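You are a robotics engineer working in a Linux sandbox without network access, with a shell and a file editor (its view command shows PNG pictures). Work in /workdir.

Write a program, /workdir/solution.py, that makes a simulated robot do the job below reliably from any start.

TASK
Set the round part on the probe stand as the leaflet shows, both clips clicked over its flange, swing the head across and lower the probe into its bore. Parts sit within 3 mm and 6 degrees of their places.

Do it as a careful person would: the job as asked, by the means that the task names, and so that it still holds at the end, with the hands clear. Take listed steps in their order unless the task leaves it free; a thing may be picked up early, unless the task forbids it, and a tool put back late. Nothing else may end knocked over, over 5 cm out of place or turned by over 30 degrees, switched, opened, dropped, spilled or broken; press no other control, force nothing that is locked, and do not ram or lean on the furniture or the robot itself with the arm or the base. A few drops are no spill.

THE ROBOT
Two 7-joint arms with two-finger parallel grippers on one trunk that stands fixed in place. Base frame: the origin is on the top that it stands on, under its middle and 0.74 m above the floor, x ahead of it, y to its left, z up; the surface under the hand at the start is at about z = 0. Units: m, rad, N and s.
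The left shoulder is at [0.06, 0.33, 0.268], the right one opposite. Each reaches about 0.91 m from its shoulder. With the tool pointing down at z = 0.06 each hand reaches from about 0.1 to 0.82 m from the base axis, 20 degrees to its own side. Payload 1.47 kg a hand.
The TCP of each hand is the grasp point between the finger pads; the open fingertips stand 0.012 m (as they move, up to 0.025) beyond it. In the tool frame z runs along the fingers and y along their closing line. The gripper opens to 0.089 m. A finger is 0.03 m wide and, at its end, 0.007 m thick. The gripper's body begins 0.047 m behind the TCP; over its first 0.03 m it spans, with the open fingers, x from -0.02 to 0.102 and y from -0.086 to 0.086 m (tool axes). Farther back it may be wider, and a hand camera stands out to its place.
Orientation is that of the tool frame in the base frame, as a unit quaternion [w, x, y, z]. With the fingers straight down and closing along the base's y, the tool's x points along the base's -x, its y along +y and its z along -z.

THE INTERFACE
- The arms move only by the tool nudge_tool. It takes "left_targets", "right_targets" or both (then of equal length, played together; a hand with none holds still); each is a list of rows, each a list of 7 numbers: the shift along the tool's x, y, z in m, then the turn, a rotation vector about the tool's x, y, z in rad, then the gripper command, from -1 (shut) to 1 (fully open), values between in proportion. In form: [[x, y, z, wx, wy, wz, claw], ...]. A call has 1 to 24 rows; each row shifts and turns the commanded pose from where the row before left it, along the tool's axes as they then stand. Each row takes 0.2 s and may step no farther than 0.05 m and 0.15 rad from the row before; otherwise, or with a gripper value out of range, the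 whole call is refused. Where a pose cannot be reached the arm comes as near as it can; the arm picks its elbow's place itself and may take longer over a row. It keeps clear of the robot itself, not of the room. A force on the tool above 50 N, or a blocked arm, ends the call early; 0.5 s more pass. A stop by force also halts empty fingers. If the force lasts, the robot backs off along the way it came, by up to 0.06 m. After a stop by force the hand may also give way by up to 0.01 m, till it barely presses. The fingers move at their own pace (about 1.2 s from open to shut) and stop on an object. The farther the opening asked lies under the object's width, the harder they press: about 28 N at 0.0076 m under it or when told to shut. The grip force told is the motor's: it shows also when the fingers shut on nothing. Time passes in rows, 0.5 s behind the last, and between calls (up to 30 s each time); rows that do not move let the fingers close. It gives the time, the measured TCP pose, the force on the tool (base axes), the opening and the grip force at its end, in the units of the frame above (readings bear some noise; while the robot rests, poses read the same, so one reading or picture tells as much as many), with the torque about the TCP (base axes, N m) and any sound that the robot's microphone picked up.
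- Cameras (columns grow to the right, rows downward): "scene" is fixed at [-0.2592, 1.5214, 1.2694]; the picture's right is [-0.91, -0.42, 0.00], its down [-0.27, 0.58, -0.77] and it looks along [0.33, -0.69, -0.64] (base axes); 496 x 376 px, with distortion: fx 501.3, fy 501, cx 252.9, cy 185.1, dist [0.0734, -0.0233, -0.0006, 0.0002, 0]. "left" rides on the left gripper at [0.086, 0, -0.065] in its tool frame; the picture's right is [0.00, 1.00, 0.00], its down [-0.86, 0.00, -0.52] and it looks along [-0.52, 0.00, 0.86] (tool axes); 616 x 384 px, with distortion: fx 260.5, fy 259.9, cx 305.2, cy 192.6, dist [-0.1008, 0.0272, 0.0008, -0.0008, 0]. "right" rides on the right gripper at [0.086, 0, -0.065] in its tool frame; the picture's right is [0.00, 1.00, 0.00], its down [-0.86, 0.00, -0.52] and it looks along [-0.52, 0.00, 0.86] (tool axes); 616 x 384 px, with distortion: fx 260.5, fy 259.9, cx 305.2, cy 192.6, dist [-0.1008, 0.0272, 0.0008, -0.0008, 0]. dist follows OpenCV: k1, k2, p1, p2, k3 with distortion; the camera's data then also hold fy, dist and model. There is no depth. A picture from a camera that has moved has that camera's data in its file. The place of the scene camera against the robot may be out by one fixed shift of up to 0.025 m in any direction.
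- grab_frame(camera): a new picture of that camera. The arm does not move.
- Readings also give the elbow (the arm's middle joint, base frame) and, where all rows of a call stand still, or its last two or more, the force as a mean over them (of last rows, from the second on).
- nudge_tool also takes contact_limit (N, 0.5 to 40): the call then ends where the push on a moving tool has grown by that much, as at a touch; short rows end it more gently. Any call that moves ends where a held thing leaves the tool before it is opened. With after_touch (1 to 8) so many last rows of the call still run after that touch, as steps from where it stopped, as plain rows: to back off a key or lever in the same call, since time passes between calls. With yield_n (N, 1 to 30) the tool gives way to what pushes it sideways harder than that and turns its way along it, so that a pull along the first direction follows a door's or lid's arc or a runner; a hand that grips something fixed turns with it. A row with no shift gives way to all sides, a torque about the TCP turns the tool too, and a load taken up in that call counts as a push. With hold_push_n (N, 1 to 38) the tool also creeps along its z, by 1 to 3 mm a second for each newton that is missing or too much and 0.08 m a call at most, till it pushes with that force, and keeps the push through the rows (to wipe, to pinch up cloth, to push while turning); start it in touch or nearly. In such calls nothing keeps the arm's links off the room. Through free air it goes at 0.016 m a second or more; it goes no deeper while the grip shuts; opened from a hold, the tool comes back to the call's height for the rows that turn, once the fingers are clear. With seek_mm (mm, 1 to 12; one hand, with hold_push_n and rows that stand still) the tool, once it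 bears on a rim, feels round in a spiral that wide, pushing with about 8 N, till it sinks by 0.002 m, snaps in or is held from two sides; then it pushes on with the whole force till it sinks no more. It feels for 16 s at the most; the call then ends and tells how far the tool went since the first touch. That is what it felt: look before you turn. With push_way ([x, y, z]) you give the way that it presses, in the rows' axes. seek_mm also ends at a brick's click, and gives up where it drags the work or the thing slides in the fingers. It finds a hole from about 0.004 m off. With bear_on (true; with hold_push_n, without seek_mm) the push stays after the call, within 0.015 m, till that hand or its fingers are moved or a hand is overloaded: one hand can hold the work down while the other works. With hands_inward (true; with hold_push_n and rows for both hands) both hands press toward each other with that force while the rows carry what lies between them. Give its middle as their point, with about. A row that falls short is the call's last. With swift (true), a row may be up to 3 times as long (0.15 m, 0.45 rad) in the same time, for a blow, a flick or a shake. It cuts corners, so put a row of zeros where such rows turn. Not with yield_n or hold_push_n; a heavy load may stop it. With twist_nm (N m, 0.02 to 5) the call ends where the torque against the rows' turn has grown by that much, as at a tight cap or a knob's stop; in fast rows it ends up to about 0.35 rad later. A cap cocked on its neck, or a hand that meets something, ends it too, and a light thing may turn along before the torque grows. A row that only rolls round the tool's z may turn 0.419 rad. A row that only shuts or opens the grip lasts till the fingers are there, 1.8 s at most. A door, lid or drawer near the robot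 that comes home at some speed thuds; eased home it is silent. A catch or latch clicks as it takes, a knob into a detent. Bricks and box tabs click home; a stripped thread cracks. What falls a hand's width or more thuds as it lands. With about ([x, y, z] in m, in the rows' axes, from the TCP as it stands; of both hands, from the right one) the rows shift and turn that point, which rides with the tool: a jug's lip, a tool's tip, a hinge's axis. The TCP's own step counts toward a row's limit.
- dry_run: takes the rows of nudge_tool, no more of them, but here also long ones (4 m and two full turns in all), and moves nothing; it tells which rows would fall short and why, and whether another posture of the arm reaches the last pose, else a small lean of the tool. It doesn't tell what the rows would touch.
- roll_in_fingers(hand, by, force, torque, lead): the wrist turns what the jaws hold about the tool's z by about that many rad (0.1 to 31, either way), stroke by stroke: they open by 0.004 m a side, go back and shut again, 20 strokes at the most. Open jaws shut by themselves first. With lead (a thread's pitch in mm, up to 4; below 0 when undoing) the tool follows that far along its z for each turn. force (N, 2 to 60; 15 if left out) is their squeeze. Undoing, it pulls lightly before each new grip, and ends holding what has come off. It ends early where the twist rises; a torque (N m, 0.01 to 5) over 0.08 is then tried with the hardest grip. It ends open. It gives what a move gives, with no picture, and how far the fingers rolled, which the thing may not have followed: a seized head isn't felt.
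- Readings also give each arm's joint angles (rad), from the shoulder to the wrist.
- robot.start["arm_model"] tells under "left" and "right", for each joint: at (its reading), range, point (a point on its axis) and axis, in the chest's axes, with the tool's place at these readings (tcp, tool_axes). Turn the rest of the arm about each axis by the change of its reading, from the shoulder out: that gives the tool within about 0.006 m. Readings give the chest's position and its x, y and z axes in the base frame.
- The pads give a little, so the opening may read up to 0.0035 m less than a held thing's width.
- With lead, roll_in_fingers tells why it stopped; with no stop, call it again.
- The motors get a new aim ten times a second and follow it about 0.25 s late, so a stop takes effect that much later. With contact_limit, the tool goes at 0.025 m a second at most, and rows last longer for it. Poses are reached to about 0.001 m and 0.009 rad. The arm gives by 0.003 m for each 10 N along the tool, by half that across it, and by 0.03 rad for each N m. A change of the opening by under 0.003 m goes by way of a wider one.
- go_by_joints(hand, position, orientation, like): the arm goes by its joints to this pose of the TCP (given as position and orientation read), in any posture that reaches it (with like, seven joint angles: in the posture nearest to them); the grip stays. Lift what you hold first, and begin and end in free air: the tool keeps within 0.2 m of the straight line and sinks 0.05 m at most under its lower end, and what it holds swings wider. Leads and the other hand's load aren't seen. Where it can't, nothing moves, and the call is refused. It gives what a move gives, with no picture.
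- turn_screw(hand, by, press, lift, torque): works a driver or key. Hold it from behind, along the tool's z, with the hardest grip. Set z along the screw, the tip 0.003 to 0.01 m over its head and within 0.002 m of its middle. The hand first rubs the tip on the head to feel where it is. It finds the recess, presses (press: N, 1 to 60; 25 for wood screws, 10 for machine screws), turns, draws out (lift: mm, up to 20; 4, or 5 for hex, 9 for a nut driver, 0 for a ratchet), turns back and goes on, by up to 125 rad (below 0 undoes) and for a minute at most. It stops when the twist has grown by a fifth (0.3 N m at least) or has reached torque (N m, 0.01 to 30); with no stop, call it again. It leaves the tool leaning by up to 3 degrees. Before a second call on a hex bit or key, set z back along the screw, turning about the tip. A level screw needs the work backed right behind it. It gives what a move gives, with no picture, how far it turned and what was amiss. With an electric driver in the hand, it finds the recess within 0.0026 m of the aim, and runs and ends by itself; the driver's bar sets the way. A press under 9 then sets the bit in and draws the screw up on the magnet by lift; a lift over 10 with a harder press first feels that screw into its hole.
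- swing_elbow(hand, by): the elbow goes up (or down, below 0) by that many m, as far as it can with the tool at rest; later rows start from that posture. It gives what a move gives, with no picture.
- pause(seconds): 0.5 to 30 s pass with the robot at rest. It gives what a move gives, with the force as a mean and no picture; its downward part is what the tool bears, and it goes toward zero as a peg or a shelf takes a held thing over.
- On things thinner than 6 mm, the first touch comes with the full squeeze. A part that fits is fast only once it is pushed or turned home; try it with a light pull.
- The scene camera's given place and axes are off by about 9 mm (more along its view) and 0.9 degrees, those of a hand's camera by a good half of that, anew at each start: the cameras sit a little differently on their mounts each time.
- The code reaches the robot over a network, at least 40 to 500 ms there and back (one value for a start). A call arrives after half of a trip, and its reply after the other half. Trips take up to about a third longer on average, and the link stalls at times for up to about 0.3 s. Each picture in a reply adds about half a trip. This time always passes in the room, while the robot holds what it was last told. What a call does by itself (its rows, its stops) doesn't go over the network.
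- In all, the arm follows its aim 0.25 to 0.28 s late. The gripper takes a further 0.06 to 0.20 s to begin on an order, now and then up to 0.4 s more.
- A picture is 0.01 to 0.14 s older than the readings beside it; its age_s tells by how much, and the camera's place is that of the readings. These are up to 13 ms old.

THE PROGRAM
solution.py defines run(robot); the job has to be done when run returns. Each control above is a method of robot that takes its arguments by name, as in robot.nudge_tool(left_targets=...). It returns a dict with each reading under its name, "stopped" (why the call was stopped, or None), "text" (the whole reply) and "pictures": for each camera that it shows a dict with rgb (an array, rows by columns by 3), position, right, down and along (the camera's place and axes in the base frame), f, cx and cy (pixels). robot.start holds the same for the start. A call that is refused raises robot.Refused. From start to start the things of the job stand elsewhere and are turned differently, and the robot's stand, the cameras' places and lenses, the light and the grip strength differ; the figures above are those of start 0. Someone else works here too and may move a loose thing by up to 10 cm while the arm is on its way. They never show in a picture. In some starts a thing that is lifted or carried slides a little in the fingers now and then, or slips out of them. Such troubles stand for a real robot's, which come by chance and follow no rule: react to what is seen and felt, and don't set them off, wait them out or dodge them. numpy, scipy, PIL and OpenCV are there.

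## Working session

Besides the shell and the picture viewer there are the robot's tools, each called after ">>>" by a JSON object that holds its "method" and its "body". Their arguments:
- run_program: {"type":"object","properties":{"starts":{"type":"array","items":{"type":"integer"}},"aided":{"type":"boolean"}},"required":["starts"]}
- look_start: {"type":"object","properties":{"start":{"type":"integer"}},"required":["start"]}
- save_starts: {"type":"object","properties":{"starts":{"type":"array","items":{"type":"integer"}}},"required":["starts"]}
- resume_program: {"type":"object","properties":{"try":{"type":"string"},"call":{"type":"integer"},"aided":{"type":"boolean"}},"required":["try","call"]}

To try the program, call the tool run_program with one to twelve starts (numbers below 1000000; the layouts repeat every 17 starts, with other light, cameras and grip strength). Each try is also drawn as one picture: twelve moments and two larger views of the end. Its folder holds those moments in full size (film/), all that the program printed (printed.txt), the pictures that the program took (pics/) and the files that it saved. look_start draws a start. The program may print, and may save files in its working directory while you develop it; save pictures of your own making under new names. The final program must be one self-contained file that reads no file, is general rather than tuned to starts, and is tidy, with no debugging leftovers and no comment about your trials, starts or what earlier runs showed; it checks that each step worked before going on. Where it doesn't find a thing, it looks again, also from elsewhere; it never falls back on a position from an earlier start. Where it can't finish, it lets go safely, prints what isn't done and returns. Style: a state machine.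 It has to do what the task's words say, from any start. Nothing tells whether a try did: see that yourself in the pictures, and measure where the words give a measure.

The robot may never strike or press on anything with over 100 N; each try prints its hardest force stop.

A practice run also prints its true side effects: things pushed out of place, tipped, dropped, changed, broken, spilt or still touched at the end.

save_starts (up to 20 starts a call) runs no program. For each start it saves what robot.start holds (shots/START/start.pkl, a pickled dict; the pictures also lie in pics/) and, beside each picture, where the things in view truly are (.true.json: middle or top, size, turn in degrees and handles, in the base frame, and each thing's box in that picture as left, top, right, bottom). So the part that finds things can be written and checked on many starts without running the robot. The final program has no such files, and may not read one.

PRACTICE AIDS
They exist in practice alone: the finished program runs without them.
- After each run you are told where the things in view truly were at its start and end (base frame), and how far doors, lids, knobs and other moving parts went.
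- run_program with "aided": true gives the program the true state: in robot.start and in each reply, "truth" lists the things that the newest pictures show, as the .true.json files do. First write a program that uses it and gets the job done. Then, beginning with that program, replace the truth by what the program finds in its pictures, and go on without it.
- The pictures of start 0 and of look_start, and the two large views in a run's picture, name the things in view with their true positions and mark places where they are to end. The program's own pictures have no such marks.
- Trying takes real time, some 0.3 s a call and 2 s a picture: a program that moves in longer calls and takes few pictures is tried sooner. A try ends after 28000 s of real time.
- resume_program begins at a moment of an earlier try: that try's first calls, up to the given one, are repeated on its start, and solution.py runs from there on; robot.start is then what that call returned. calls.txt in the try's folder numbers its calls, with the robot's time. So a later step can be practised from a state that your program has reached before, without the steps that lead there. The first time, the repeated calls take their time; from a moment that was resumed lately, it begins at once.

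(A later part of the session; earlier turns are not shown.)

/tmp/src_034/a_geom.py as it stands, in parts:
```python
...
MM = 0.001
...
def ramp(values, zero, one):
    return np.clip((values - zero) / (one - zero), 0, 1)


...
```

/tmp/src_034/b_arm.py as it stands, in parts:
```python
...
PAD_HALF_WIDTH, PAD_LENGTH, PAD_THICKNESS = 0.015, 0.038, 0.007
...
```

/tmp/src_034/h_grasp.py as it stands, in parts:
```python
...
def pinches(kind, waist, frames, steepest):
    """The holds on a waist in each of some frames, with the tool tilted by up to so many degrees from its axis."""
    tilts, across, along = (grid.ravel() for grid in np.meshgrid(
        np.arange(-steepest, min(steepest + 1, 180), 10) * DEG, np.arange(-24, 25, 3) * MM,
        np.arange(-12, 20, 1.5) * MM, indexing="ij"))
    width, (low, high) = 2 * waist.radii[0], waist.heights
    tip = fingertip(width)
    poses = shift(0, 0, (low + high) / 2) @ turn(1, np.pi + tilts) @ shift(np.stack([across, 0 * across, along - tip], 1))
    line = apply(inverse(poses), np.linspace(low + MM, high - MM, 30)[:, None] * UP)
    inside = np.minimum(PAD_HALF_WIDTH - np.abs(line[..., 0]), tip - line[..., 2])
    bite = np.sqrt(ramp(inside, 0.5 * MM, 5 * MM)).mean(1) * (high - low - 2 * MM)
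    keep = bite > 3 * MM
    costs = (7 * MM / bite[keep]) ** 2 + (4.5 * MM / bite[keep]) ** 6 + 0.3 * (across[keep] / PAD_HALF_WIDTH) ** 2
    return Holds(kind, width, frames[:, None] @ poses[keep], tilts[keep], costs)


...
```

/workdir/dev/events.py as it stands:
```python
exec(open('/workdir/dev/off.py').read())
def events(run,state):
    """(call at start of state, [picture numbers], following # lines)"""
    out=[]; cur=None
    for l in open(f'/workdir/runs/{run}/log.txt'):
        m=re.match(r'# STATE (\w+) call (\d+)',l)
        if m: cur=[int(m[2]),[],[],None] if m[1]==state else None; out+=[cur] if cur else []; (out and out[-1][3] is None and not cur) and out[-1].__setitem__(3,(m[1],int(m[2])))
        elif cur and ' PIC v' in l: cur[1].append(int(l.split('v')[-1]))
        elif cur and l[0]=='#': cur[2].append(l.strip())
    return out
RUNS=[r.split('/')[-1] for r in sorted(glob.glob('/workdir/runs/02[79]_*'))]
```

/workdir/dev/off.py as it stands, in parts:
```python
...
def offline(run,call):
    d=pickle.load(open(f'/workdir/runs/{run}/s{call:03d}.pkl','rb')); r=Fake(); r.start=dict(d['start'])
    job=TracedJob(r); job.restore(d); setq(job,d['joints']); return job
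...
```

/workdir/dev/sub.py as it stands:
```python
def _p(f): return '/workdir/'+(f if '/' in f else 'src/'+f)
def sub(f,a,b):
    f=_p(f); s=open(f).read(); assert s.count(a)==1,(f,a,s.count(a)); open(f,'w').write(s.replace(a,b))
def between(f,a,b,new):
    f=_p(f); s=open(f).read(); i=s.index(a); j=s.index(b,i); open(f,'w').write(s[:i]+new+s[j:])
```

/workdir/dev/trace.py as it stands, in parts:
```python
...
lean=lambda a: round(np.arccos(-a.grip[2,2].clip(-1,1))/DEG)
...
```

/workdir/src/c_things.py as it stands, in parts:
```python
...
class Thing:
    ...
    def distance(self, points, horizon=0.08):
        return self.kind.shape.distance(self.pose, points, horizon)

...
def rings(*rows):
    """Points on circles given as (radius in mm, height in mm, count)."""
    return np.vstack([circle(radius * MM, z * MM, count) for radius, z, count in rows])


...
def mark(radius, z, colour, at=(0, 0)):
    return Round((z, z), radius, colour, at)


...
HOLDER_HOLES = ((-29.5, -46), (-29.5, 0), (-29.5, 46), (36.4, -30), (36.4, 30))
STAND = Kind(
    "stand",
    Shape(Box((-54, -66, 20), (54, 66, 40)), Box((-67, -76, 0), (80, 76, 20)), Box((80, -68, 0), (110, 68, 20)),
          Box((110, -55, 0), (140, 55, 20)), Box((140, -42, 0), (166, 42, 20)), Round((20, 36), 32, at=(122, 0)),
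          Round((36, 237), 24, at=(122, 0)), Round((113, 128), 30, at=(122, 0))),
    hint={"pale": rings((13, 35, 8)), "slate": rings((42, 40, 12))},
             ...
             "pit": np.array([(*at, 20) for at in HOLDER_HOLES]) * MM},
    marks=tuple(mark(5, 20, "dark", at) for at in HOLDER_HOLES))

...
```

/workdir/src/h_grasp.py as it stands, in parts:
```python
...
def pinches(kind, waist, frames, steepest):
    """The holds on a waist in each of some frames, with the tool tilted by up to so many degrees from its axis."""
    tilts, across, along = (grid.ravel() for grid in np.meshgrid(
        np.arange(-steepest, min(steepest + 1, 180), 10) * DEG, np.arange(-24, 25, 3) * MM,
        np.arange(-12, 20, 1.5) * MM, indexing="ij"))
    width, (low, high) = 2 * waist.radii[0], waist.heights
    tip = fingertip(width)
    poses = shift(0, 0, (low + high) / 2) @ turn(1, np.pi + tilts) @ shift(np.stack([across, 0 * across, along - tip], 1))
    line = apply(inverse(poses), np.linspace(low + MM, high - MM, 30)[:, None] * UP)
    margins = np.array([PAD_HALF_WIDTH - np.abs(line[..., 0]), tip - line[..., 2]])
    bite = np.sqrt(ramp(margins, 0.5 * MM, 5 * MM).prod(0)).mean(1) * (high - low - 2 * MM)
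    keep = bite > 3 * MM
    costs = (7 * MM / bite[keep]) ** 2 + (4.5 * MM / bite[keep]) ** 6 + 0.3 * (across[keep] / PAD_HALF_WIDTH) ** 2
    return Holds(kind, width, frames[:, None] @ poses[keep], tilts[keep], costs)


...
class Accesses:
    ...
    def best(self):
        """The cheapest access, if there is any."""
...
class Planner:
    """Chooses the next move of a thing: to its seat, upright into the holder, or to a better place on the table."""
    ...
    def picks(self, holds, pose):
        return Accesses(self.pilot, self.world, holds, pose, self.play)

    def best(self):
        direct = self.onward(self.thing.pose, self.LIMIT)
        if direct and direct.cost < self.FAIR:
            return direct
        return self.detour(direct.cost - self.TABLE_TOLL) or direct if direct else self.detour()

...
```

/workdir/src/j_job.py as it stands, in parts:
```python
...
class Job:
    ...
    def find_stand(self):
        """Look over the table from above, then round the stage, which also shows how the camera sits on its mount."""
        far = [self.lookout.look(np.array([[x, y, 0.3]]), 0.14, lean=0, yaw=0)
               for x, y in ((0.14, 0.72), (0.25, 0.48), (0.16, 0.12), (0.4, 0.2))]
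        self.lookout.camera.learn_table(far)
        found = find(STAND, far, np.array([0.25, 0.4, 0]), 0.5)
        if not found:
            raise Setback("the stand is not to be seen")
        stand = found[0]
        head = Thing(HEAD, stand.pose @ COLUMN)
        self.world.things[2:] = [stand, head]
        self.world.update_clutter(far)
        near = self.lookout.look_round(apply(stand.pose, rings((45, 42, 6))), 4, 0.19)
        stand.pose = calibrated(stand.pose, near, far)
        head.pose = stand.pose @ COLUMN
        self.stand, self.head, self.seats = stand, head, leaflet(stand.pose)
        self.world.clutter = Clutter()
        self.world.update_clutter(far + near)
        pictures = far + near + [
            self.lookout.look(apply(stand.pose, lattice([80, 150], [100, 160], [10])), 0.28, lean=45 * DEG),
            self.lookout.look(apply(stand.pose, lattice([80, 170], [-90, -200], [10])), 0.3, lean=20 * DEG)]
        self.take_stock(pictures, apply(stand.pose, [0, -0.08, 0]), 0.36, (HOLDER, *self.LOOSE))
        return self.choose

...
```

>>> {"method": "run_program", "body": {"starts": [62,63,64,65,66,67,68,56], "aided": true}}

```text
start 62: the program ran to its end; ended at 761 s after 458 calls; force stops 0; side effects: none; picture: runs/037_start62/film.png
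truly, at the start (base frame, m): glass insert middle [0.148, 0.66, 0.007], turned 18.0 degrees; round part middle [0.347, 0.694, 0.012], turned 96.0 degrees; centring pin middle [0.381, 0.381, 0.019], turned 86.0 degrees; centring pin middle [0.173, 0.583, 0.019], turned -131.0 degrees; centring pin middle [0.124, 0.575, 0.019], turned -129.0 degrees; stage clip middle [0.247, 0.618, 0.007], turned 30.0 degrees; stage clip middle [0.232, 0.192, 0.007], turned 66.0 degrees; clear window ring middle [0.436, 0.071, 0.004], turned 90.0 degrees; blue mandrel middle [0.058, 0.75, 0.025], turned 90.0 degrees; blue mandrel middle [0.112, 0.75, 0.025], turned 90.0 degrees; blue mandrel middle [0.058, 0.804, 0.025], turned 90.0 degrees; datum ball middle [0.166, 0.75, 0.031], turned 90.0 degrees; blue mandrel middle [0.112, 0.804, 0.025], turned 90.0 degrees; blue bezel middle [0.276, 0.088, 0.004], turned -90.0 degrees; datum ball middle [0.166, 0.804, 0.031], turned 90.0 degrees; carrying knob middle [-0.01, 0.818, 0.02], turned 90.0 degrees
truly, at the end (base frame, m): glass insert middle [0.265, 0.518, 0.042], turned 2.0 degrees; round part middle [0.264, 0.518, 0.061], turned 9.0 degrees; centring pin middle [0.299, 0.518, 0.047], turned 77.0 degrees; centring pin middle [0.239, 0.544, 0.047], turned -163.0 degrees; centring pin middle [0.239, 0.493, 0.047], turned 80.0 degrees; stage clip middle [0.264, 0.559, 0.052], turned 2.0 degrees; stage clip middle [0.264, 0.477, 0.052], turned -180.0 degrees; small probe head middle [0.304, 0.502, 0.15], slid to 0.05 (shut 0.0, open 0.05); swivel column middle [0.386, 0.518, 0.118], turned to 90.0 degrees (shut 0.0, open 90.0); datum ball middle [0.166, 0.75, 0.031], turned 90.0 degrees; blue mandrel middle [0.112, 0.75, 0.025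], turned 90.0 degrees; blue mandrel middle [0.058, 0.75, 0.025], turned 90.0 degrees; pin holder middle [0.269, 0.34, 0.01], turned -90.0 degrees; mandrel holder middle [0.139, 0.777, 0.01], turned -90.0 degrees; datum ball middle [0.166, 0.804, 0.031], turned 90.0 degrees; datum ball middle [0.22, 0.804, 0.031], turned 90.0 degrees
truly, parts that move: small probe head slides from 0 (shut) to 50 (open) mm: 0 at the start, 0 to 50 on the way, 50 at the end; swivel column turns from 0 (shut) to 90 (open) degrees: 0 at the start, 0 to 90 on the way, 90 at the end
done: the part is clipped to the stand and the probe is in its bore
real 848 cpu 105 seated 7

start 63: the program ran to its end; ended at 1074 s after 681 calls; force stops 0; side effects: none; picture: runs/037_start63/film.png
truly, at the start (base frame, m): glass insert middle [0.218, 0.529, 0.007], turned 157.0 degrees; round part middle [0.077, 0.488, 0.012], turned -30.0 degrees; centring pin middle [0.236, 0.14, 0.019], turned 132.0 degrees; centring pin middle [0.141, 0.211, 0.019], turned -44.0 degrees; centring pin middle [0.477, 0.352, 0.019], turned 106.0 degrees; stage clip middle [0.145, 0.457, 0.01], turned -26.0 degrees; stage clip middle [0.186, 0.274, 0.007], turned -176.0 degrees; clear window ring middle [0.436, -0.029, 0.004], turned 90.0 degrees; blue mandrel middle [0.058, 0.704, 0.025], turned 90.0 degrees; blue mandrel middle [0.112, 0.704, 0.025], turned 90.0 degrees; blue mandrel middle [0.058, 0.65, 0.025], turned 90.0 degrees; carrying knob middle [-0.01, 0.718, 0.02], turned 90.0 degrees; datum ball middle [0.166, 0.704, 0.031], turned 90.0 degrees; blue mandrel middle [0.112, 0.65, 0.025], turned 90.0 degrees; carrying knob middle [-0.01, 0.78, 0.02], turned 90.0 degrees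; datum ball middle [0.166, 0.65, 0.031], turned 90.0 degrees
truly, at the end (base frame, m): glass insert middle [0.264, 0.419, 0.042], turned 168.0 degrees; round part middle [0.264, 0.418, 0.061], turned 17.0 degrees; centring pin middle [0.239, 0.393, 0.047], turned 78.0 degrees; centring pin middle [0.3, 0.418, 0.047], turned 79.0 degrees; centring pin middle [0.239, 0.444, 0.047], turned 45.0 degrees; stage clip middle [0.264, 0.378, 0.052], turned -179.0 degrees; stage clip middle [0.263, 0.459, 0.052], turned -2.0 degrees; small probe head middle [0.304, 0.403, 0.15], slid to 0.05 (shut 0.0, open 0.05); swivel column middle [0.386, 0.418, 0.118], turned to 89.8 degrees (shut 0.0, open 90.0); pin holder middle [0.269, 0.24, 0.01], turned -90.0 degrees; mandrel holder middle [0.139, 0.677, 0.01], turned -90.0 degrees; leaflet middle [0.614, 0.332, 0.133], turned -89.0 degrees
truly, parts that move: small probe head slides from 0 (shut) to 50 (open) mm: 0 at the start, 0 to 50 on the way, 50 at the end; swivel column turns from 0 (shut) to 90 (open) degrees: 0 at the start, 0 to 89.9 on the way, 89.8 at the end
setback: the left clip does not sit as it should
setback: the right clip does not sit as it should
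done: the part is clipped to the stand and the probe is in its bore
real 1183 cpu 163 seated 7

start 64: the program ran to its end; ended at 319 s after 154 calls; force stops 0; side effects: none; picture: runs/037_start64/film.png
truly, at the start (base frame, m): glass insert middle [0.348, 0.656, 0.007], turned 74.0 degrees; round part middle [0.406, 0.361, 0.012], turned 32.0 degrees; centring pin middle [0.205, 0.208, 0.006], turned 5.0 degrees; centring pin middle [0.197, 0.25, 0.006], turned 163.0 degrees; centring pin middle [0.16, 0.486, 0.019], turned 88.0 degrees; stage clip middle [0.325, 0.248, 0.007], turned 110.0 degrees; stage clip middle [0.24, 0.615, 0.007], turned 47.0 degrees; clear window ring middle [0.436, 0.071, 0.004], turned 90.0 degrees; blue mandrel middle [0.058, 0.75, 0.025], turned 90.0 degrees; blue mandrel middle [0.112, 0.75, 0.025], turned 90.0 degrees; blue bezel middle [0.276, 0.088, 0.004], turned -90.0 degrees; blue mandrel middle [0.058, 0.804, 0.025], turned 90.0 degrees; datum ball middle [0.166, 0.75, 0.031], turned 90.0 degrees; blue mandrel middle [0.112, 0.804, 0.025], turned 90.0 degrees; datum ball middle [0.166, 0.804, 0.031], turned 90.0 degrees; carrying knob middle [-0.01, 0.818, 0.02], turned 90.0 degrees
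truly, at the end (base frame, m): glass insert middle [0.348, 0.656, 0.007], turned 74.0 degrees; round part middle [0.406, 0.361, 0.012], turned 32.0 degrees; centring pin middle [0.205, 0.208, 0.006], turned 5.0 degrees; centring pin middle [0.197, 0.25, 0.006], turned 163.0 degrees; centring pin middle [0.16, 0.486, 0.019], turned 88.0 degrees; stage clip middle [0.325, 0.248, 0.007], turned 110.0 degrees; stage clip middle [0.24, 0.615, 0.007], turned 47.0 degrees; small probe head middle [0.37, 0.6, 0.2], slid to 0.0 (shut 0.0, open 0.05); swivel column middle [0.386, 0.518, 0.118], turned to 0.0 degrees (shut 0.0, open 90.0); leaflet middle [0.623, 0.413, 0.133], turned -91.0 degrees; datum ball middle [0.22, 0.804, 0.031], turned 90.0 degrees; datum ball middle [0.166, 0.75, 0.031], turned 90.0 degrees; datum ball middle [0.166, 0.804, 0.031], turned 90.0 degrees; leaflet middle [0.392, 0.985, 0.133], turned -90.0 degrees; mandrel holder middle [0.139, 0.777, 0.01], turned -90.0 degrees; blue mandrel middle [0.112, 0.75, 0.025], turned 90.0 degrees
truly, parts that move: small probe head slides from 0 (shut) to 50 (open) mm: 0 at the start, 0 to 0 on the way, 0 at the end; swivel column turns from 0 (shut) to 90 (open) degrees: 0 at the start, 0 to 0 on the way, 0 at the end
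setback: the fingers cannot get at the glass insert
setback: the fingers cannot get at the glass insert
setback: the fingers cannot get at the glass insert
setback: the fingers cannot get at the glass insert
setback: the fingers cannot get at the glass insert
setback: the fingers cannot get at the glass insert
setback: the fingers cannot get at the glass insert
setback: the fingers cannot get at the glass insert
setback: the fingers cannot get at the glass insert
setback: the fingers cannot get at the glass insert
not done: setting the glass insert, setting centring pin 1, setting centring pin 2, setting centring pin 3, setting the round part, setting the left clip, setting the right clip, swinging the head across and lowering the probe
real 430 cpu 86 seated 0

start 65: the program ran to its end; ended at 384 s after 192 calls; force stops 0; side effects: none; picture: runs/037_start65/film.png
truly, at the start (base frame, m): glass insert middle [0.2, 0.463, 0.007], turned 4.0 degrees; round part middle [0.389, 0.182, 0.012], turned 174.0 degrees; centring pin middle [0.259, 0.228, 0.019], turned -23.0 degrees; centring pin middle [0.096, 0.436, 0.019], turned -71.0 degrees; centring pin middle [0.214, 0.001, 0.019], turned 47.0 degrees; stage clip middle [0.148, 0.231, 0.007], turned -82.0 degrees; stage clip middle [0.376, 0.107, 0.007], turned -74.0 degrees; pin holder middle [0.269, 0.14, 0.01], turned -90.0 degrees; leaflet middle [0.594, 0.181, 0.133], turned -88.0 degrees; clear window ring middle [0.436, -0.129, 0.004], turned 90.0 degrees; carrying knob middle [-0.01, 0.68, 0.02], turned 90.0 degrees; swivel column middle [0.386, 0.318, 0.118], turned to 0.0 degrees (shut 0.0, open 90.0); blue bezel middle [0.276, -0.112, 0.004], turned -90.0 degrees;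 black thumb nut middle [0.014, 0.742, 0.007], turned 90.0 degrees; blue mandrel middle [0.058, 0.604, 0.025], turned 90.0 degrees; blue mandrel middle [0.112, 0.604, 0.025], turned 90.0 degrees
truly, at the end (base frame, m): glass insert middle [0.2, 0.463, 0.007], turned 4.0 degrees; round part middle [0.389, 0.182, 0.012], turned 174.0 degrees; centring pin middle [0.259, 0.228, 0.019], turned -23.0 degrees; centring pin middle [0.096, 0.436, 0.019], turned -71.0 degrees; centring pin middle [0.214, 0.001, 0.019], turned 47.0 degrees; stage clip middle [0.148, 0.231, 0.007], turned -82.0 degrees; stage clip middle [0.376, 0.107, 0.007], turned -74.0 degrees; datum ball middle [0.166, 0.55, 0.031], turned 90.0 degrees; blue mandrel middle [0.112, 0.55, 0.025], turned 90.0 degrees; mandrel holder middle [0.139, 0.577, 0.01], turned -90.0 degrees; datum ball middle [0.166, 0.604, 0.031], turned 90.0 degrees; blue mandrel middle [0.058, 0.55, 0.025], turned 90.0 degrees; blue mandrel middle [0.112, 0.604, 0.025], turned 90.0 degrees; blue mandrel middle [0.058, 0.604, 0.025], turned 90.0 degrees; small probe head middle [0.37, 0.4, 0.2], slid to 0.0 (shut 0.0, open 0.05); swivel column middle [0.386, 0.318, 0.118], turned to 0.0 degrees (shut 0.0, open 90.0)
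truly, parts that move: swivel column turns from 0 (shut) to 90 (open) degrees: 0 at the start, 0 to 0 on the way, 0 at the end; small probe head slides from 0 (shut) to 50 (open) mm: 0 at the start, 0 to 0 on the way, 0 at the end
setback: the fingers cannot get at the glass insert
setback: the fingers cannot get at the glass insert
setback: the fingers cannot get at the glass insert
setback: the fingers cannot get at the glass insert
setback: the fingers cannot get at the glass insert
setback: the fingers cannot get at the glass insert
setback: the fingers cannot get at the glass insert
setback: the fingers cannot get at the glass insert
setback: the fingers cannot get at the glass insert
setback: the fingers cannot get at the glass insert
not done: setting the glass insert, setting centring pin 1, setting centring pin 2, setting centring pin 3, setting the round part, setting the left clip, setting the right clip, swinging the head across and lowering the probe
real 478 cpu 95 seated 0

start 66: the program ran to its end; ended at 1188 s after 697 calls; force stops 0; side effects: none; picture: runs/037_start66/film.png
truly, at the start (base frame, m): glass insert middle [0.218, 0.657, 0.007], turned -125.0 degrees; round part middle [0.389, 0.646, 0.012], turned -152.0 degrees; centring pin middle [0.187, 0.336, 0.019], turned 114.0 degrees; centring pin middle [0.144, 0.462, 0.019], turned -27.0 degrees; centring pin middle [0.442, 0.22, 0.019], turned -34.0 degrees; stage clip middle [0.148, 0.593, 0.016], turned 46.0 degrees; stage clip middle [0.356, 0.318, 0.007], turned 79.0 degrees; blue mandrel middle [0.058, 0.75, 0.025], turned 90.0 degrees; blue mandrel middle [0.112, 0.75, 0.025], turned 90.0 degrees; blue mandrel middle [0.058, 0.804, 0.025], turned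 90.0 degrees; datum ball middle [0.166, 0.75, 0.031], turned 90.0 degrees; blue mandrel middle [0.112, 0.804, 0.025], turned 90.0 degrees; datum ball middle [0.166, 0.804, 0.031], turned 90.0 degrees; carrying knob middle [-0.01, 0.818, 0.02], turned 90.0 degrees; mandrel holder middle [0.139, 0.777, 0.01], turned -90.0 degrees; datum ball middle [0.22, 0.804, 0.031], turned 90.0 degrees
truly, at the end (base frame, m): round part middle [0.264, 0.518, 0.061], turned -47.0 degrees; centring pin middle [0.239, 0.544, 0.047], turned 46.0 degrees; centring pin middle [0.239, 0.493, 0.047], turned -2.0 degrees; centring pin middle [0.3, 0.518, 0.047], turned -38.0 degrees; stage clip middle [0.264, 0.478, 0.052], turned 179.0 degrees; stage clip middle [0.264, 0.559, 0.052], turned 0.0 degrees; small probe head middle [0.304, 0.503, 0.15], slid to 0.05 (shut 0.0, open 0.05); swivel column middle [0.386, 0.518, 0.118], turned to 89.8 degrees (shut 0.0, open 90.0); pin holder middle [0.269, 0.34, 0.01], turned -90.0 degrees; datum ball middle [0.166, 0.75, 0.031], turned 90.0 degrees; leaflet middle [0.569, 0.394, 0.133], turned -90.0 degrees; mandrel holder middle [0.139, 0.777, 0.01], turned -90.0 degrees
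truly, parts that move: small probe head slides from 0 (shut) to 50 (open) mm: 0 at the start, 0 to 50 on the way, 50 at the end; swivel column turns from 0 (shut) to 90 (open) degrees: 0 at the start, 0 to 90 on the way, 89.8 at the end
setback: the hand is caught, or has lost its load
setback: the centring pin has left the fingers
setback: the arm stopped on its way (stopped (left hand): the held thing left the tool; the commanded pose is now the measured one)
setback: the arm stopped on its way (stopped (left hand): the held thing left the tool; the commanded pose is now the measured one)
setback: the arm stopped on its way (stopped (left hand): the held thing left the tool; the commanded pose is now the measured one)
done: the part is clipped to the stand and the probe is in its bore
real 1260 cpu 172 seated 7

start 67: the program ran to its end; ended at 799 s after 510 calls; force stops 0; side effects: none; picture: runs/037_start67/film.png
truly, at the start (base frame, m): glass insert middle [0.117, 0.551, 0.007], turned 21.0 degrees; round part middle [0.089, 0.443, 0.012], turned -172.0 degrees; centring pin middle [0.057, 0.227, 0.019], turned 154.0 degrees; centring pin middle [0.157, 0.272, 0.019], turned -171.0 degrees; centring pin middle [0.295, 0.153, 0.019], turned 86.0 degrees; stage clip middle [0.397, 0.31, 0.007], turned -157.0 degrees; stage clip middle [0.242, 0.132, 0.007], turned -110.0 degrees; clear window ring middle [0.436, -0.029, 0.004], turned 90.0 degrees; blue mandrel middle [0.058, 0.704, 0.025], turned 90.0 degrees; blue mandrel middle [0.112, 0.704, 0.025], turned 90.0 degrees; blue mandrel middle [0.058, 0.65, 0.025], turned 90.0 degrees; datum ball middle [0.166, 0.704, 0.031], turned 90.0 degrees; carrying knob middle [-0.01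, 0.718, 0.02], turned 90.0 degrees; blue mandrel middle [0.112, 0.65, 0.025], turned 90.0 degrees; carrying knob middle [-0.01, 0.78, 0.02], turned 90.0 degrees; datum ball middle [0.166, 0.65, 0.031], turned 90.0 degrees
truly, at the end (base frame, m): round part middle [0.264, 0.417, 0.061], turned 69.0 degrees; centring pin middle [0.239, 0.443, 0.047], turned -165.0 degrees; centring pin middle [0.3, 0.418, 0.047], turned 57.0 degrees; stage clip middle [0.264, 0.459, 0.052], turned 1.0 degrees; stage clip middle [0.264, 0.377, 0.052], turned 179.0 degrees; small probe head middle [0.304, 0.402, 0.15], slid to 0.05 (shut 0.0, open 0.05); swivel column middle [0.386, 0.418, 0.118], turned to 90.0 degrees (shut 0.0, open 90.0); pin holder middle [0.269, 0.24, 0.01], turned -90.0 degrees; datum ball middle [0.22, 0.704, 0.031], turned 90.0 degrees; mandrel holder middle [0.139, 0.677, 0.01], turned -90.0 degrees; leaflet middle [0.589, 0.263, 0.133], turned -92.0 degrees
truly, parts that move: small probe head slides from 0 (shut) to 50 (open) mm: 0 at the start, 0 to 50 on the way, 50 at the end; swivel column turns from 0 (shut) to 90 (open) degrees: 0 at the start, 0 to 90 on the way, 90 at the end
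done: the part is clipped to the stand and the probe is in its bore
real 898 cpu 114 seated 7

start 68: the program ran to its end; ended at 330 s after 179 calls; force stops 0; side effects: none; picture: runs/037_start68/film.png
truly, at the start (base frame, m): glass insert middle [0.332, 0.675, 0.007], turned 53.0 degrees; round part middle [0.126, 0.548, 0.012], turned -125.0 degrees; centring pin middle [0.351, 0.215, 0.019], turned -169.0 degrees; centring pin middle [0.081, 0.405, 0.019], turned -157.0 degrees; centring pin middle [0.16, 0.37, 0.006], turned -149.0 degrees; stage clip middle [0.198, 0.33, 0.007], turned -29.0 degrees; stage clip middle [0.348, 0.356, 0.007], turned -23.0 degrees; leaflet middle [0.623, -0.115, 0.133], turned -90.0 degrees; blue mandrel middle [0.058, 0.75, 0.025], turned 90.0 degrees; blue mandrel middle [0.112, 0.75, 0.025], turned 90.0 degrees; blue mandrel middle [0.058, 0.804, 0.025], turned 90.0 degrees; datum ball middle [0.166, 0.75, 0.031], turned 90.0 degrees; blue mandrel middle [0.112, 0.804, 0.025], turned 90.0 degrees; datum ball middle [0.166, 0.804, 0.031], turned 90.0 degrees; carrying knob middle [-0.01, 0.818, 0.02], turned 90.0 degrees; mandrel holder middle [0.139, 0.777, 0.01], turned -90.0 degrees
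truly, at the end (base frame, m): glass insert middle [0.332, 0.675, 0.007], turned 53.0 degrees; round part middle [0.126, 0.548, 0.012], turned -125.0 degrees; centring pin middle [0.351, 0.215, 0.019], turned -169.0 degrees; centring pin middle [0.081, 0.405, 0.019], turned -157.0 degrees; centring pin middle [0.16, 0.37, 0.006], turned -149.0 degrees; stage clip middle [0.198, 0.33, 0.007], turned -29.0 degrees; stage clip middle [0.348, 0.356, 0.007], turned -23.0 degrees; small probe head middle [0.37, 0.6, 0.2], slid to 0.0 (shut 0.0, open 0.05); swivel column middle [0.386, 0.518, 0.118], turned to 0.0 degrees (shut 0.0, open 90.0); leaflet middle [0.586, 0.473, 0.133], turned -99.0 degrees; datum ball middle [0.22, 0.804, 0.031], turned 90.0 degrees; datum ball middle [0.166, 0.75, 0.031], turned 90.0 degrees; datum ball middle [0.166, 0.804, 0.031], turned 90.0 degrees; blue mandrel middle [0.112, 0.75, 0.025], turned 90.0 degrees; mandrel holder middle [0.139, 0.777, 0.01], turned -90.0 degrees; leaflet middle [0.393, 0.985, 0.133], turned -90.0 degrees
truly, parts that move: small probe head slides from 0 (shut) to 50 (open) mm: 0 at the start, 0 to 0 on the way, 0 at the end; swivel column turns from 0 (shut) to 90 (open) degrees: 0 at the start, 0 to 0 on the way, 0 at the end
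setback: the fingers cannot get at the glass insert
setback: the fingers cannot get at the glass insert
setback: the fingers cannot get at the glass insert
setback: the fingers cannot get at the glass insert
setback: the fingers cannot get at the glass insert
setback: the fingers cannot get at the glass insert
setback: the fingers cannot get at the glass insert
setback: the fingers cannot get at the glass insert
setback: the fingers cannot get at the glass insert
setback: the fingers cannot get at the glass insert
not done: setting the glass insert, setting centring pin 1, setting centring pin 2, setting centring pin 3, setting the round part, setting the left clip, setting the right clip, swinging the head across and lowering the probe
real 447 cpu 91 seated 0

start 56: the program ran to its end; ended at 1093 s after 583 calls; force stops 0; side effects: none; picture: runs/037_start56/film.png
truly, at the start (base frame, m): glass insert middle [0.112, 0.231, 0.007], turned 2.0 degrees; round part middle [0.357, 0.496, 0.012], turned -131.0 degrees; centring pin middle [0.417, 0.164, 0.019], turned -115.0 degrees; centring pin middle [0.163, 0.271, 0.019], turned 70.0 degrees; centring pin middle [0.097, 0.116, 0.019], turned -163.0 degrees; stage clip middle [0.361, 0.089, 0.007], turned -101.0 degrees; stage clip middle [0.162, 0.159, 0.007], turned 26.0 degrees; small probe head middle [0.37, 0.4, 0.2], slid to 0.0 (shut 0.0, open 0.05); swivel column middle [0.386, 0.318, 0.118], turned to 0.0 degrees (shut 0.0, open 90.0); leaflet middle [0.571, 0.224, 0.133], turned -87.0 degrees; clear window ring middle [0.436, -0.129, 0.004], turned 90.0 degrees; blue bezel middle [0.276, -0.112, 0.004], turned -90.0 degrees; pin holder middle [0.269, 0.14, 0.01], turned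 -90.0 degrees; leaflet middle [0.392, 0.785, 0.133], turned -90.0 degrees; leaflet middle [0.623, -0.315, 0.133], turned -90.0 degrees; mandrel holder middle [0.139, 0.577, 0.01], turned -90.0 degrees
truly, at the end (base frame, m): glass insert middle [0.264, 0.319, 0.042], turned -35.0 degrees; round part middle [0.264, 0.319, 0.061], turned -45.0 degrees; centring pin middle [0.239, 0.293, 0.047], turned 168.0 degrees; centring pin middle [0.299, 0.319, 0.047], turned -21.0 degrees; centring pin middle [0.238, 0.343, 0.047], turned -33.0 degrees; stage clip middle [0.264, 0.278, 0.052], turned 179.0 degrees; stage clip middle [0.264, 0.359, 0.052], turned 0.0 degrees; small probe head middle [0.304, 0.303, 0.15], slid to 0.05 (shut 0.0, open 0.05); swivel column middle [0.386, 0.318, 0.118], turned to 90.0 degrees (shut 0.0, open 90.0); mandrel holder middle [0.139, 0.577, 0.01], turned -90.0 degrees; blue mandrel middle [0.058, 0.55, 0.025], turned 90.0 degrees; blue mandrel middle [0.058, 0.604, 0.025], turned 90.0 degrees; pin holder middle [0.269, 0.14, 0.01], turned -90.0 degrees; leaflet middle [0.571, 0.224, 0.133], turned -87.0 degrees
truly, parts that move: small probe head slides from 0 (shut) to 50 (open) mm: 0 at the start, 0 to 50 on the way, 50 at the end; swivel column turns from 0 (shut) to 90 (open) degrees: 0 at the start, 0 to 90 on the way, 90 at the end
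done: the part is clipped to the stand and the probe is in its bore
real 1155 cpu 156 seated 7
```

```bash
cd /workdir; export OMP_NUM_THREADS=1; for s in 64 65 68; do W=150 ./lg 037_start$s | grep '^#' | grep -v STATE | head -14 | cut -c1-60 | tr '\n' '|'; echo; done; cat > t.py <<'E'
exec(open('/workdir/dev/events.py').read())
for run in ('037_start64','037_start65','037_start68'):
    job=offline(run,events(run,'plan')[0][0]); thing=job.target
    pl=Planner(job.pilot,thing,job.seat,4*MM); A=pl.picks(pl.holds,thing.pose); B=pl.goals[0][2]
    print(run,len(pl.holds.costs),np.isfinite(A.costs).sum(),np.isfinite(B.costs).sum())
    for X in (A,B):
        X.costs+=pl.holds.costs; a=X.best(); print('  ',a and (X.costs.min(),lean(a)))
    print('  clutter',job.world.clutter.distance(thing.middle+rings((35,0,8))))
E
python t.py
```

```text
# cpu 36|# cam [ 1.8 2.7 4.6 -1.7 -3.9 -10.2] stand [263.8 518.5 0. ]|# holder q0.75 mid [257.8 333. 10. ] tilt 0.0 axis 0 x -3/0|# glass insert q0.77 mid [348. 656.7 7. ] tilt 0.0 axis 54 x|# centring pin q0.69 mid [160.2 486.2 18.5] tilt 0.0 axis -3|# centring pin q0.68 mid [205.8 208.7 7.8] tilt 99.6 axis -8|# centring pin q0.66 mid [197.2 250.8 6. ] tilt 90.0 axis -1|# round part q0.77 mid [406.3 361.1 12. ] tilt 0.0 axis -79 |# clip q0.52 mid [323.4 248.2 9.7] tilt 86.8 axis 55 x -34/-|# clip q0.51 mid [238.7 616.5 10. ] tilt 84.1 axis -9 x -101|# glass insert q0.86 mid [347.8 657. 7. ] tilt 0.0 axis -78 |# SETBACK the fingers cannot get at the glass insert|# glass insert q0.87 mid [347.5 657. 7. ] tilt 0.0 axis -15 |# SETBACK the fingers cannot get at the glass insert|
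# cpu 38|# cam [ 1.1 3.4 12.9 -4.9 1.4 4.5] stand [264.2 318.5 0. ]|# holder q0.68 mid [269.3 140.3 10. ] tilt 0.0 axis 0 x -0/0|# glass insert q0.65 mid [200.9 463.4 7. ] tilt 0.0 axis 120|# centring pin q0.79 mid [259.5 228.5 18.5] tilt 0.0 axis 16|# centring pin q0.60 mid [213.2 -0. 18.9] tilt 17.2 axis 50 |# centring pin q0.49 mid [ 96.6 436.9 18.5] tilt 0.0 axis -6|# round part q0.77 mid [389.5 182.1 12. ] tilt 0.0 axis 146 |# clip q0.61 mid [376. 107.8 7.7] tilt 87.6 axis -129 x 141/|# clip q0.55 mid [148.7 232.2 7.3] tilt 86.8 axis -136 x 134|# glass insert q0.73 mid [200.9 463.5 7. ] tilt 0.0 axis 17 |# SETBACK the fingers cannot get at the glass insert|# glass insert q0.72 mid [200.8 463.6 7. ] tilt 0.0 axis 109|# SETBACK the fingers cannot get at the glass insert|
# cpu 38|# cam [ 0.4 2. 5.8 -0.1 9.3 7.7] stand [264.6 518. 0. ]|# holder q0.70 mid [269.7 340.2 10. ] tilt 0.0 axis 0 x 0/0|# glass insert q0.77 mid [332.3 674.6 7. ] tilt 0.0 axis 0 x|# centring pin q0.77 mid [161.1 370.2 6. ] tilt 90.0 axis 12|# centring pin q0.75 mid [ 81.7 405.1 18.5] tilt 0.0 axis 9 |# centring pin q0.70 mid [351.3 215.1 18.9] tilt 10.2 axis 1|# round part q0.68 mid [126.8 548. 12. ] tilt 0.0 axis -37 x|# clip q0.65 mid [347.7 356.2 7.3] tilt 86.2 axis -77 x -167|# clip q0.51 mid [199.7 331.1 8.7] tilt 92.2 axis -155 x -65|# glass insert q0.70 mid [332. 674.8 7. ] tilt 0.0 axis 33 x|# SETBACK the fingers cannot get at the glass insert|# glass insert q0.76 mid [332.2 674.9 7. ] tilt 0.0 axis 33 |# SETBACK the fingers cannot get at the glass insert|
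037_start64 2564 5280 0
   None
   None
  clutter [0.074 0.077 0.067 0.077 0.06  0.035 0.03  0.047]
037_start65 2564 5280 0
   (np.float64(1.6530816792531273), 10)
   None
  clutter [0.068 0.043 0.033 0.043 0.067 0.067 0.048 0.06 ]
037_start68 2564 5280 0
   (np.float64(2.8567151597199496), 40)
   None
  clutter [0.084 0.059 0.049 0.06  0.078 0.059 0.049 0.062]
```

```bash
cd /workdir; cat > /tmp/ed.py <<'E'
exec(open('/workdir/dev/sub.py').read())
sub('h_grasp.py','''    margins = np.array([PAD_HALF_WIDTH - np.abs(line[..., 0]), tip - line[..., 2]])
    bite = np.sqrt(ramp(margins, 0.5 * MM, 5 * MM).prod(0)).mean(1) * (high - low - 2 * MM)
''','''    inside = np.minimum(PAD_HALF_WIDTH - np.abs(line[..., 0]), tip - line[..., 2])
    bite = np.sqrt(ramp(inside, 0.5 * MM, 5 * MM)).mean(1) * (high - low - 2 * MM)
''')
sub('j_job.py','        stand = found[0]\n','        stand = Thing(STAND, found[0].pose)\n')
sub('c_things.py','''    marks=tuple(mark(5, 20, "dark", at) for at in HOLDER_HOLES))''','''    marks=tuple(mark(5, 20, "dark", at) for at in HOLDER_HOLES), sure=0.3)''')
E
python /tmp/ed.py; W=130 ./lg 037_start66 | grep '^#' | grep -v -E 'STATE|cam|cpu|review' | tail -n +9; echo;  W=130 ./lg 037_start63 | grep '^#' | grep -v -E 'STATE|cam|cpu' | grep -A60 'check the round part' | head -48
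```

```text
# glass insert q0.82 mid [218.6 657.6 7. ] tilt 0.0 axis -129 x -82/-0
# plan the glass insert [264. 519.] 2.4 lean 0 0 width 52.0 lift [-0. 0. 45.] at [ 0. 0. 26.3]
# load [-0.3 0.1 0.6] [-0. 0.1 0. ]
# load [-0.4 0.4 -0.7] [-0. -0.1 0. ]
# height 3.6 -> 0.6 lim 3.2 off [-0.2 0.1]
# check the glass insert 0.62 [ 0.7 0.2 -1. 0.6 -0.4 0. ]
# centring pin q0.75 mid [187.9 336. 18.5] tilt 0.0 axis 19 x 149/0
# plan centring pin 1 [300. 519.] 2.0 lean 30 30 width 12.0 lift [ 0. 0. 45.] at [22.5 0. 38.6]
# load [-0.2 -0.2 0.2] [0. 0. 0.]
# SETBACK the hand is caught, or has lost its load
# centring pin q0.65 mid [443.1 218.8 18.9] tilt 14.3 axis 120 x 26/1
# centring pin q0.63 mid [191. 340.5 18.5] tilt 0.0 axis -18 x 120/0
# centring pin q0.61 mid [144.7 462.9 18.5] tilt 0.0 axis 117 x 152/-0
# centring pin q0.79 mid [442.6 220.3 18.5] tilt 0.0 axis 132 x 20/0
# plan centring pin 1 [300. 519.] 2.1 lean 10 10 width 12.0 lift [-0. 0. 45.] at [ 9.6 -0. 39.6]
# load [0. 0.5 0.6] [ 0. -1.2 0. ]
# load [-0.2 0.1 0.4] [ 0. -1.5 0. ]
# height 10.7 -> 0.3 lim 3.4 off [ 0.8 -0.1]
# check centring pin 1 0.47 [0.1 0.4 0. 0. 0. 0. ]
# centring pin q0.72 mid [191.4 339.9 18.5] tilt 0.0 axis -170 x -65/0
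# plan centring pin 2 [239. 544.] 1.8 lean 30 30 width 12.0 lift [-0. 0. 45.] at [22.5 -0. 38.6]
# load [-0. -0.1 0.4] [0. 0. 0.]
# load [-0.7 -0. -0.4] [-0. -0.3 -0. ]
# height 0.0 -> 0.0 lim 2.0 off [-0.2 -0.8]
# check centring pin 2 0.61 [-0.1 0. 0. 0. 0. -0. ]
# centring pin q0.78 mid [144.6 462.5 18.5] tilt 0.0 axis -107 x 68/0
# plan centring pin 3 [239. 494.] 1.4 lean 20 20 width 12.0 lift [ 0. -0. 45.] at [16.2 -0. 40.2]
# load [-0.2 0.3 0.2] [-0. -1.1 -0. ]
# SETBACK the centring pin has left the fingers
# SETBACK the arm stopped on its way (stopped (left hand): the held thing left the tool; the commanded pose is now the measured on
# centring pin q0.68 mid [146.4 464.4 18.5] tilt 0.0 axis 31 x -134/0
# centring pin q0.74 mid [146.2 464.1 18.5] tilt 0.0 axis -162 x -134/-0
# plan centring pin 3 [239. 494.] 1.9 lean 20 20 width 12.0 lift [ 0. -0. 45.] at [-16.2 0. 40.2]
# load [ 0.1 0.3 -0.5] [ 0. -0.8 -0. ]
# load [-0.3 0.1 0.8] [ 0. -0.9 -0. ]
# height 10.9 -> 0.0 lim 2.3 off [-0.1 0.2]
# check centring pin 3 0.62 [ 0.2 0.5 0. 0. 0. -0. ]
# round part q0.77 mid [388.5 646.7 12. ] tilt 0.0 axis -166 x -94/-0
# plan the round part [264. 519.] 3.4 lean 40 40 width 36.6 lift [27. 5. 48.] at [19.3 0. 34.9]
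# load [ 0.6 -0. -0.4] [-0. -1.3 -0. ]
# SETBACK the arm stopped on its way (stopped (left hand): the held thing left the tool; the commanded pose is now the measured on
# SETBACK the arm stopped on its way (stopped (left hand): the held thing left the tool; the commanded pose is now the measured on
# round part q0.84 mid [474.3 729.9 12. ] tilt 0.0 axis -48 x -165/0
# round part q0.91 mid [473.7 730.4 12. ] tilt 0.0 axis -64 x -164/0
# head 0.83 [0.1 0.6] now [40.2 0.3]
# round part q0.83 mid [473.7 729.8 12. ] tilt 0.0 axis -108 x -165/-0
# plan the round part [264. 519.] 7.5 lean 20 20 width 36.6 lift [-14. -24. 48.] at [ 5.5 -0. 37.7]
# load [ 0.2 0.1 -0.1] [-0. -0.8 0. ]
# load [ 0.4 -0.1 -0. ] [-0. -0.3 -0. ]
# height 0.1 -> 0.1 lim 2.0 off [0. 0.2]
# check the round part 0.61 [ 0.8 0.7 0.2 0.3 -2.5 0. ]
# head 0.76 [39.6 0.4] now [-0.2 -0.6]
# holder q0.74 mid [269. 340.7 10. ] tilt 0.0 axis 0 x 0/0
# clip q0.61 mid [356.3 318.3 8.2] tilt 88.9 axis 23 x -66/-8
# plan the table [391. 199.] 2.2 lean 1 1 width 16.0 lift [ 0. -0. 45.] at [-52.5 -0. 19. ]
# load [ 0. -0. 1.6] [0. 1. 0.]
# load [-0.1 0.1 -0.3] [-0. 1.7 0. ]
# clip q0.63 mid [373.1 216.4 7. ] tilt 88.2 axis 160 x 70/-4
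# plan the holder [240. 295.] 4.6 lean 8 80 width 16.0 lift [-0. -0. 45.] at [-51.9 0. 29. ]
# load [0. 0.1 0. ] [-0. -0.9 -0. ]
# load [-0.8 0. 0.1] [-0. 0.4 0. ]
# height -0.3 -> -0.3 lim 2.0 off [-0.6 0.2]
# clip q0.59 mid [245.7 302.2 32. ] tilt 0.0 axis 0 x 45/0
# plan the left clip [264. 569.] 2.1 lean 20 20 width 16.0 lift [ 0. 0. 45.] at [16.9 -0. 60.1]
# load [ 0. -0. 0.8] [ 0. -0.5 0. ]
# load [-0.1 0.1 0. ] [-0. -0.1 0. ]
# height 10.3 -> -0.1 lim 4.0 off [ 0. -0.5]
# check the left clip 0.59 [-0.2 -0.5 -0. 0. 0. 2.3]
# holder q0.74 mid [269.1 340.6 10. ] tilt 0.0 axis 0 x -0/0
# clip q0.54 mid [149. 593.4 16.6] tilt 88.6 axis 139 x -128/68
# plan the holder [305. 371.] 4.9 lean 9 80 width 16.0 lift [ 0. 0. 45.] at [-51.9 -0. 29. ]
# load [-0.2 0.1 -0.3] [-0. 0.2 -0. ]
# load [-0.9 -0. -0. ] [ 0. -0.3 -0. ]
# height -0.4 -> -0.4 lim 2.0 off [ 0.3 -0.2]
# clip q0.57 mid [306.8 361.9 32. ] tilt 0.0 axis 0 x -84/0
# plan the right clip [264. 469.] 1.9 lean 0 0 width 16.0 lift [ 0. 0. 45.] at [ 0. -0. 61.]
# load [0. 0.1 1.3] [ 0. 0.7 -0. ]
# load [0.2 0.4 1.2] [ 0. 0.7 -0. ]
# height 10.8 -> 0.1 lim 4.0 off [-0.1 -1.2]
# check the right clip 0.57 [-0.1 0.4 0. 0. 0. -3.1]
# centring pin q0.69 mid [239. 494.1 46.5] tilt 0.0 axis 0 x 36/0
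# check centring pin 3 0.57 [ 0.1 0.4 0. 0. 0. -0. ]
# head 0.81 [-0.1 0.6] now [91.5 -0.3]
# head 0.85 [90.1 -0.2] now [89.8 49.7]
# head 0.8 [ 89.7 -50.1] now [89.7 50.1]

# check the round part 0.56 [ 0.7 -0.3 -0.2 0.5 0.2 -0. ]
# holder q0.73 mid [269. 240.6 10. ] tilt 0.0 axis 0 x 0/0
# clip q0.52 mid [187.6 274. 7.2] tilt 87.9 axis 131 x 41/-3
# plan the table [409. 116.] 5.2 lean 23 23 width 16.0 lift [-3. -3. 45.] at [50.1 0. 6.6]
# load [ 0.1 -0.1 0.4] [0. 0.4 0. ]
# load [0.3 0.2 0.7] [0. 0.7 0. ]
# clip q0.65 mid [383.2 119.7 7. ] tilt 88.0 axis -168 x 102/-4
# plan the holder [240. 195.] 4.4 lean 8 80 width 16.0 lift [-0. 0. 45.] at [-51.9 0. 29. ]
# load [-0.2 0.2 0. ] [ 0. 1.2 -0. ]
# load [-0.5 0.1 0. ] [ 0. 0.1 -0. ]
# height -0.9 -> -0.9 lim 2.0 off [-0.2 0. ]
# clip q0.58 mid [244.3 203.1 32. ] tilt 0.0 axis 0 x 62/0
# plan the left clip [264. 468.] 1.9 lean 10 10 width 16.0 lift [ 0. 0. 45.] at [ 7. 0. 61.9]
# load [-0. 0. 0.2] [-0. -0.1 -0. ]
# load [-0.1 -0. 0.3] [-0. -0.2 0. ]
# height 10.9 -> -0.1 lim 4.0 off [-0.4 -0.2]
# SETBACK the left clip does not sit as it should
# check the left clip 0.63 [ 0.1 -0.2 -0. 0. 0. -6.7]
# clip q0.63 mid [262.9 460. 52. ] tilt 0.0 axis 0 x -98/0
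# check the left clip 0.64 [-1.1 -0.2 -0. 0. 0. -1.6]
# holder q0.73 mid [269.2 240.6 10. ] tilt 0.0 axis 0 x -0/0
# clip q0.54 mid [145.8 457.6 11. ] tilt 50.5 axis -114 x -119/-50
# plan the holder [240. 195.] 4.0 lean 32 80 width 16.0 lift [ 7. -5. 44.] at [-51.9 -0. 26. ]
# load [-0.3 -0. 0.5] [ 0. 0.3 -0. ]
# load [-0. 0. -0.1] [ 0. -0.5 -0. ]
# height 10.2 -> -0.2 lim 2.0 off [-0.4 -0.5]
# clip q0.57 mid [231. 199.8 32. ] tilt 0.0 axis 0 x 151/0
# plan the right clip [264. 368.] 1.7 lean 10 10 width 16.0 lift [ 0. 0. 45.] at [ 7. 0. 61.9]
# load [0.1 0. 1.1] [-0. -0.2 0. ]
# load [-0.2 -0. -0.1] [ 0. -0.3 0. ]
# height 10.5 -> 0.1 lim 4.0 off [-0.3 -0.4]
# SETBACK the right clip does not sit as it should
# check the right clip 0.55 [ 0.3 -0. -0. 0. 0. -7.2]
# clip q0.62 mid [265.5 378. 52. ] tilt 0.0 axis 0 x 83/0
# check the right clip 0.56 [ 0. -0.1 -0. 0. 0. -0.3]
# review centring pin 1 0.52 [ 0.3 -0.1 0. 0. 0. 0. ]
# review centring pin 2 0.0 [-0.1 0.5 0. 0. 0. 0. ]
# review centring pin 3 0.54 [ 0.1 -0.1 0. 0. 0. 0. ]
# review the round part 0.55 [ 0.5 -0.3 -0.3 0.4 0.6 -0. ]
# review the left clip 0.62 [ 0. -0.2 -0. 0. 0. -1. ]
# review the right clip 0.61 [ 0.4 -0.3 -0. 0. 0. 1.3]
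# centring pin q0.66 mid [239.3 444.3 46.5] tilt 0.0 axis 0 x 129/0
# check centring pin 2 0.6 [ 0. 0.6 0. 0. 0. -0. ]
# head 0.82 [-0.1 0.2] now [91. -0.5]
# head 0.85 [90. 0.2] now [90. 49.7]
# head 0.82 [ 89.8 -49.4] now [89.8 49.4]
```

```bash
cd /workdir; W=210 ./lg 034_start60 | grep -B12 -A3 'sprung'; W=210 ./lg 034_start60 | grep -A70 'sprung' | grep -E '^#|heard' | grep -v STATE; for r in runs/03[4-7]*/log.txt; do echo $r $(grep -o 'heard: [^;]*' $r | sed 's/heard: //; s/stopped.*//' | cut -c1-28 | tr '\n' '|'); done
```

```text
311 t513.7 go -> [158.4 588.1 107.9] F [0.4, -0.3, -1.3] gap 15.4 27.8 [-1.4 -0.2 0.1 2.6 0.2 1.1 -2.8]
312 t515.3 go -> [181.4 589.8 120. ] F [-0.7, -0.9, 1.0] gap 15.4 27.9 [-1.9 0. 0.3 2.5 0.6 1.3 -2.9] POSTURE [-2.1 0. 0.5 2.5 0.6 1.3 -2.9]
313 t517.0 go -> [195.1 588.2 140.6] F [0.5, 1.0, -0.1] gap 15.4 27.8 [-2.4 0.3 0.7 2.4 0.7 1.5 -2.7]
314 t518.4 go -> [243.4 570.9 126.3] F [0.0, 0.9, -0.5] gap 15.4 28.0 [-2.7 0.5 0.9 2.7 1. 1.3 -2.9]
315 PIC v069
# load [-1.8 0. -0. ] [-0. 0.3 -0. ]
316 t519.8 nudge2 [0. 0. 0.] c-1.00 {lim4.0} -> [243.4 571. 126.2] F [0.2, -0.4, 0.4] gap 15.4 28.1
317 t521.8 nudge5 [-28. -0. -0.] c-1.00 {lim4.0} -> [244.2 571.5 98.3] F [0.5, -0.3, -0.7] gap 15.4 28.2
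318 t524.6 nudge11 [-19.5 0.2 -0.9] c-1.00 {lim4.0} -> [243.8 571.3 80.7] F [3.2, 0.7, -2.4] gap 15.4 28.1 heard: snap stopped in row 10 touch
# height -0.3 -> -0.3 lim 4.0 off [ 0.6 -0.2]
319 t525.7 nudge1 [0. 0. 0.] c-0.50 -> [242.2 571.8 81.7] F [-0.3, 0.3, -0.2] gap 21.6 0.0 heard: pop
320 t528.6 nudge8 [45.4 -0.2 0.1] c-0.50 {lim13.0} -> [242.2 571.7 126.4] F [-0.2, -0.7, -0.5] gap 21.6 0.0
# SETBACK the left clip has sprung out again
# STATE recover call 320
# STATE choose call 320
# STATE inspect call 320
# SETBACK the left clip has sprung out again
# clip q0.68 mid [263.2 559. 52. ] tilt 0.0 axis 0 x -91/0
# plan the left clip [263. 568.] 1.4 lean 0 0 width 16.0 lift [ 0. 0. 45.] at [ 0. 0. 61.]
# load [-0.5 -0.1 -1.2] [ 0. -0.9 -0. ]
# load [-0.2 0.1 0.3] [ 0. -0.9 0. ]
347 t575.3 nudge11 [ 0.3 -0.6 19.5] c-1.00 {lim4.0} -> [263.8 568.5 88.4] F [2.4, 0.6, -0.4] gap 15.9 27.8 heard: snap stopped in row 11 touch
# height -1.2 -> -1.2 lim 4.0 off [0.3 0.7]
# check the left clip 0.6 [-0.1 -0.2 0. 0. 0. 1.9]
# holder q0.77 mid [280.1 320.2 10. ] tilt 0.0 axis 0 x 8/0
runs/034_start51/log.txt
runs/034_start52/log.txt click|snap|snap |click |
runs/034_start53/log.txt
runs/034_start54/log.txt snap|snap|click|
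runs/034_start58/log.txt click|snap |snap |click |
runs/034_start60/log.txt snap |pop|snap |snap |click|
runs/035_start51/log.txt
runs/036_start53/log.txt snap|snap |click |
runs/037_start56/log.txt snap|snap|click |
runs/037_start62/log.txt snap |snap|click|
runs/037_start63/log.txt snap|pop|snap|snap|click |
runs/037_start64/log.txt
runs/037_start65/log.txt
runs/037_start66/log.txt thud |click|snap|snap|click |
runs/037_start67/log.txt snap|snap |click|
runs/037_start68/log.txt
```

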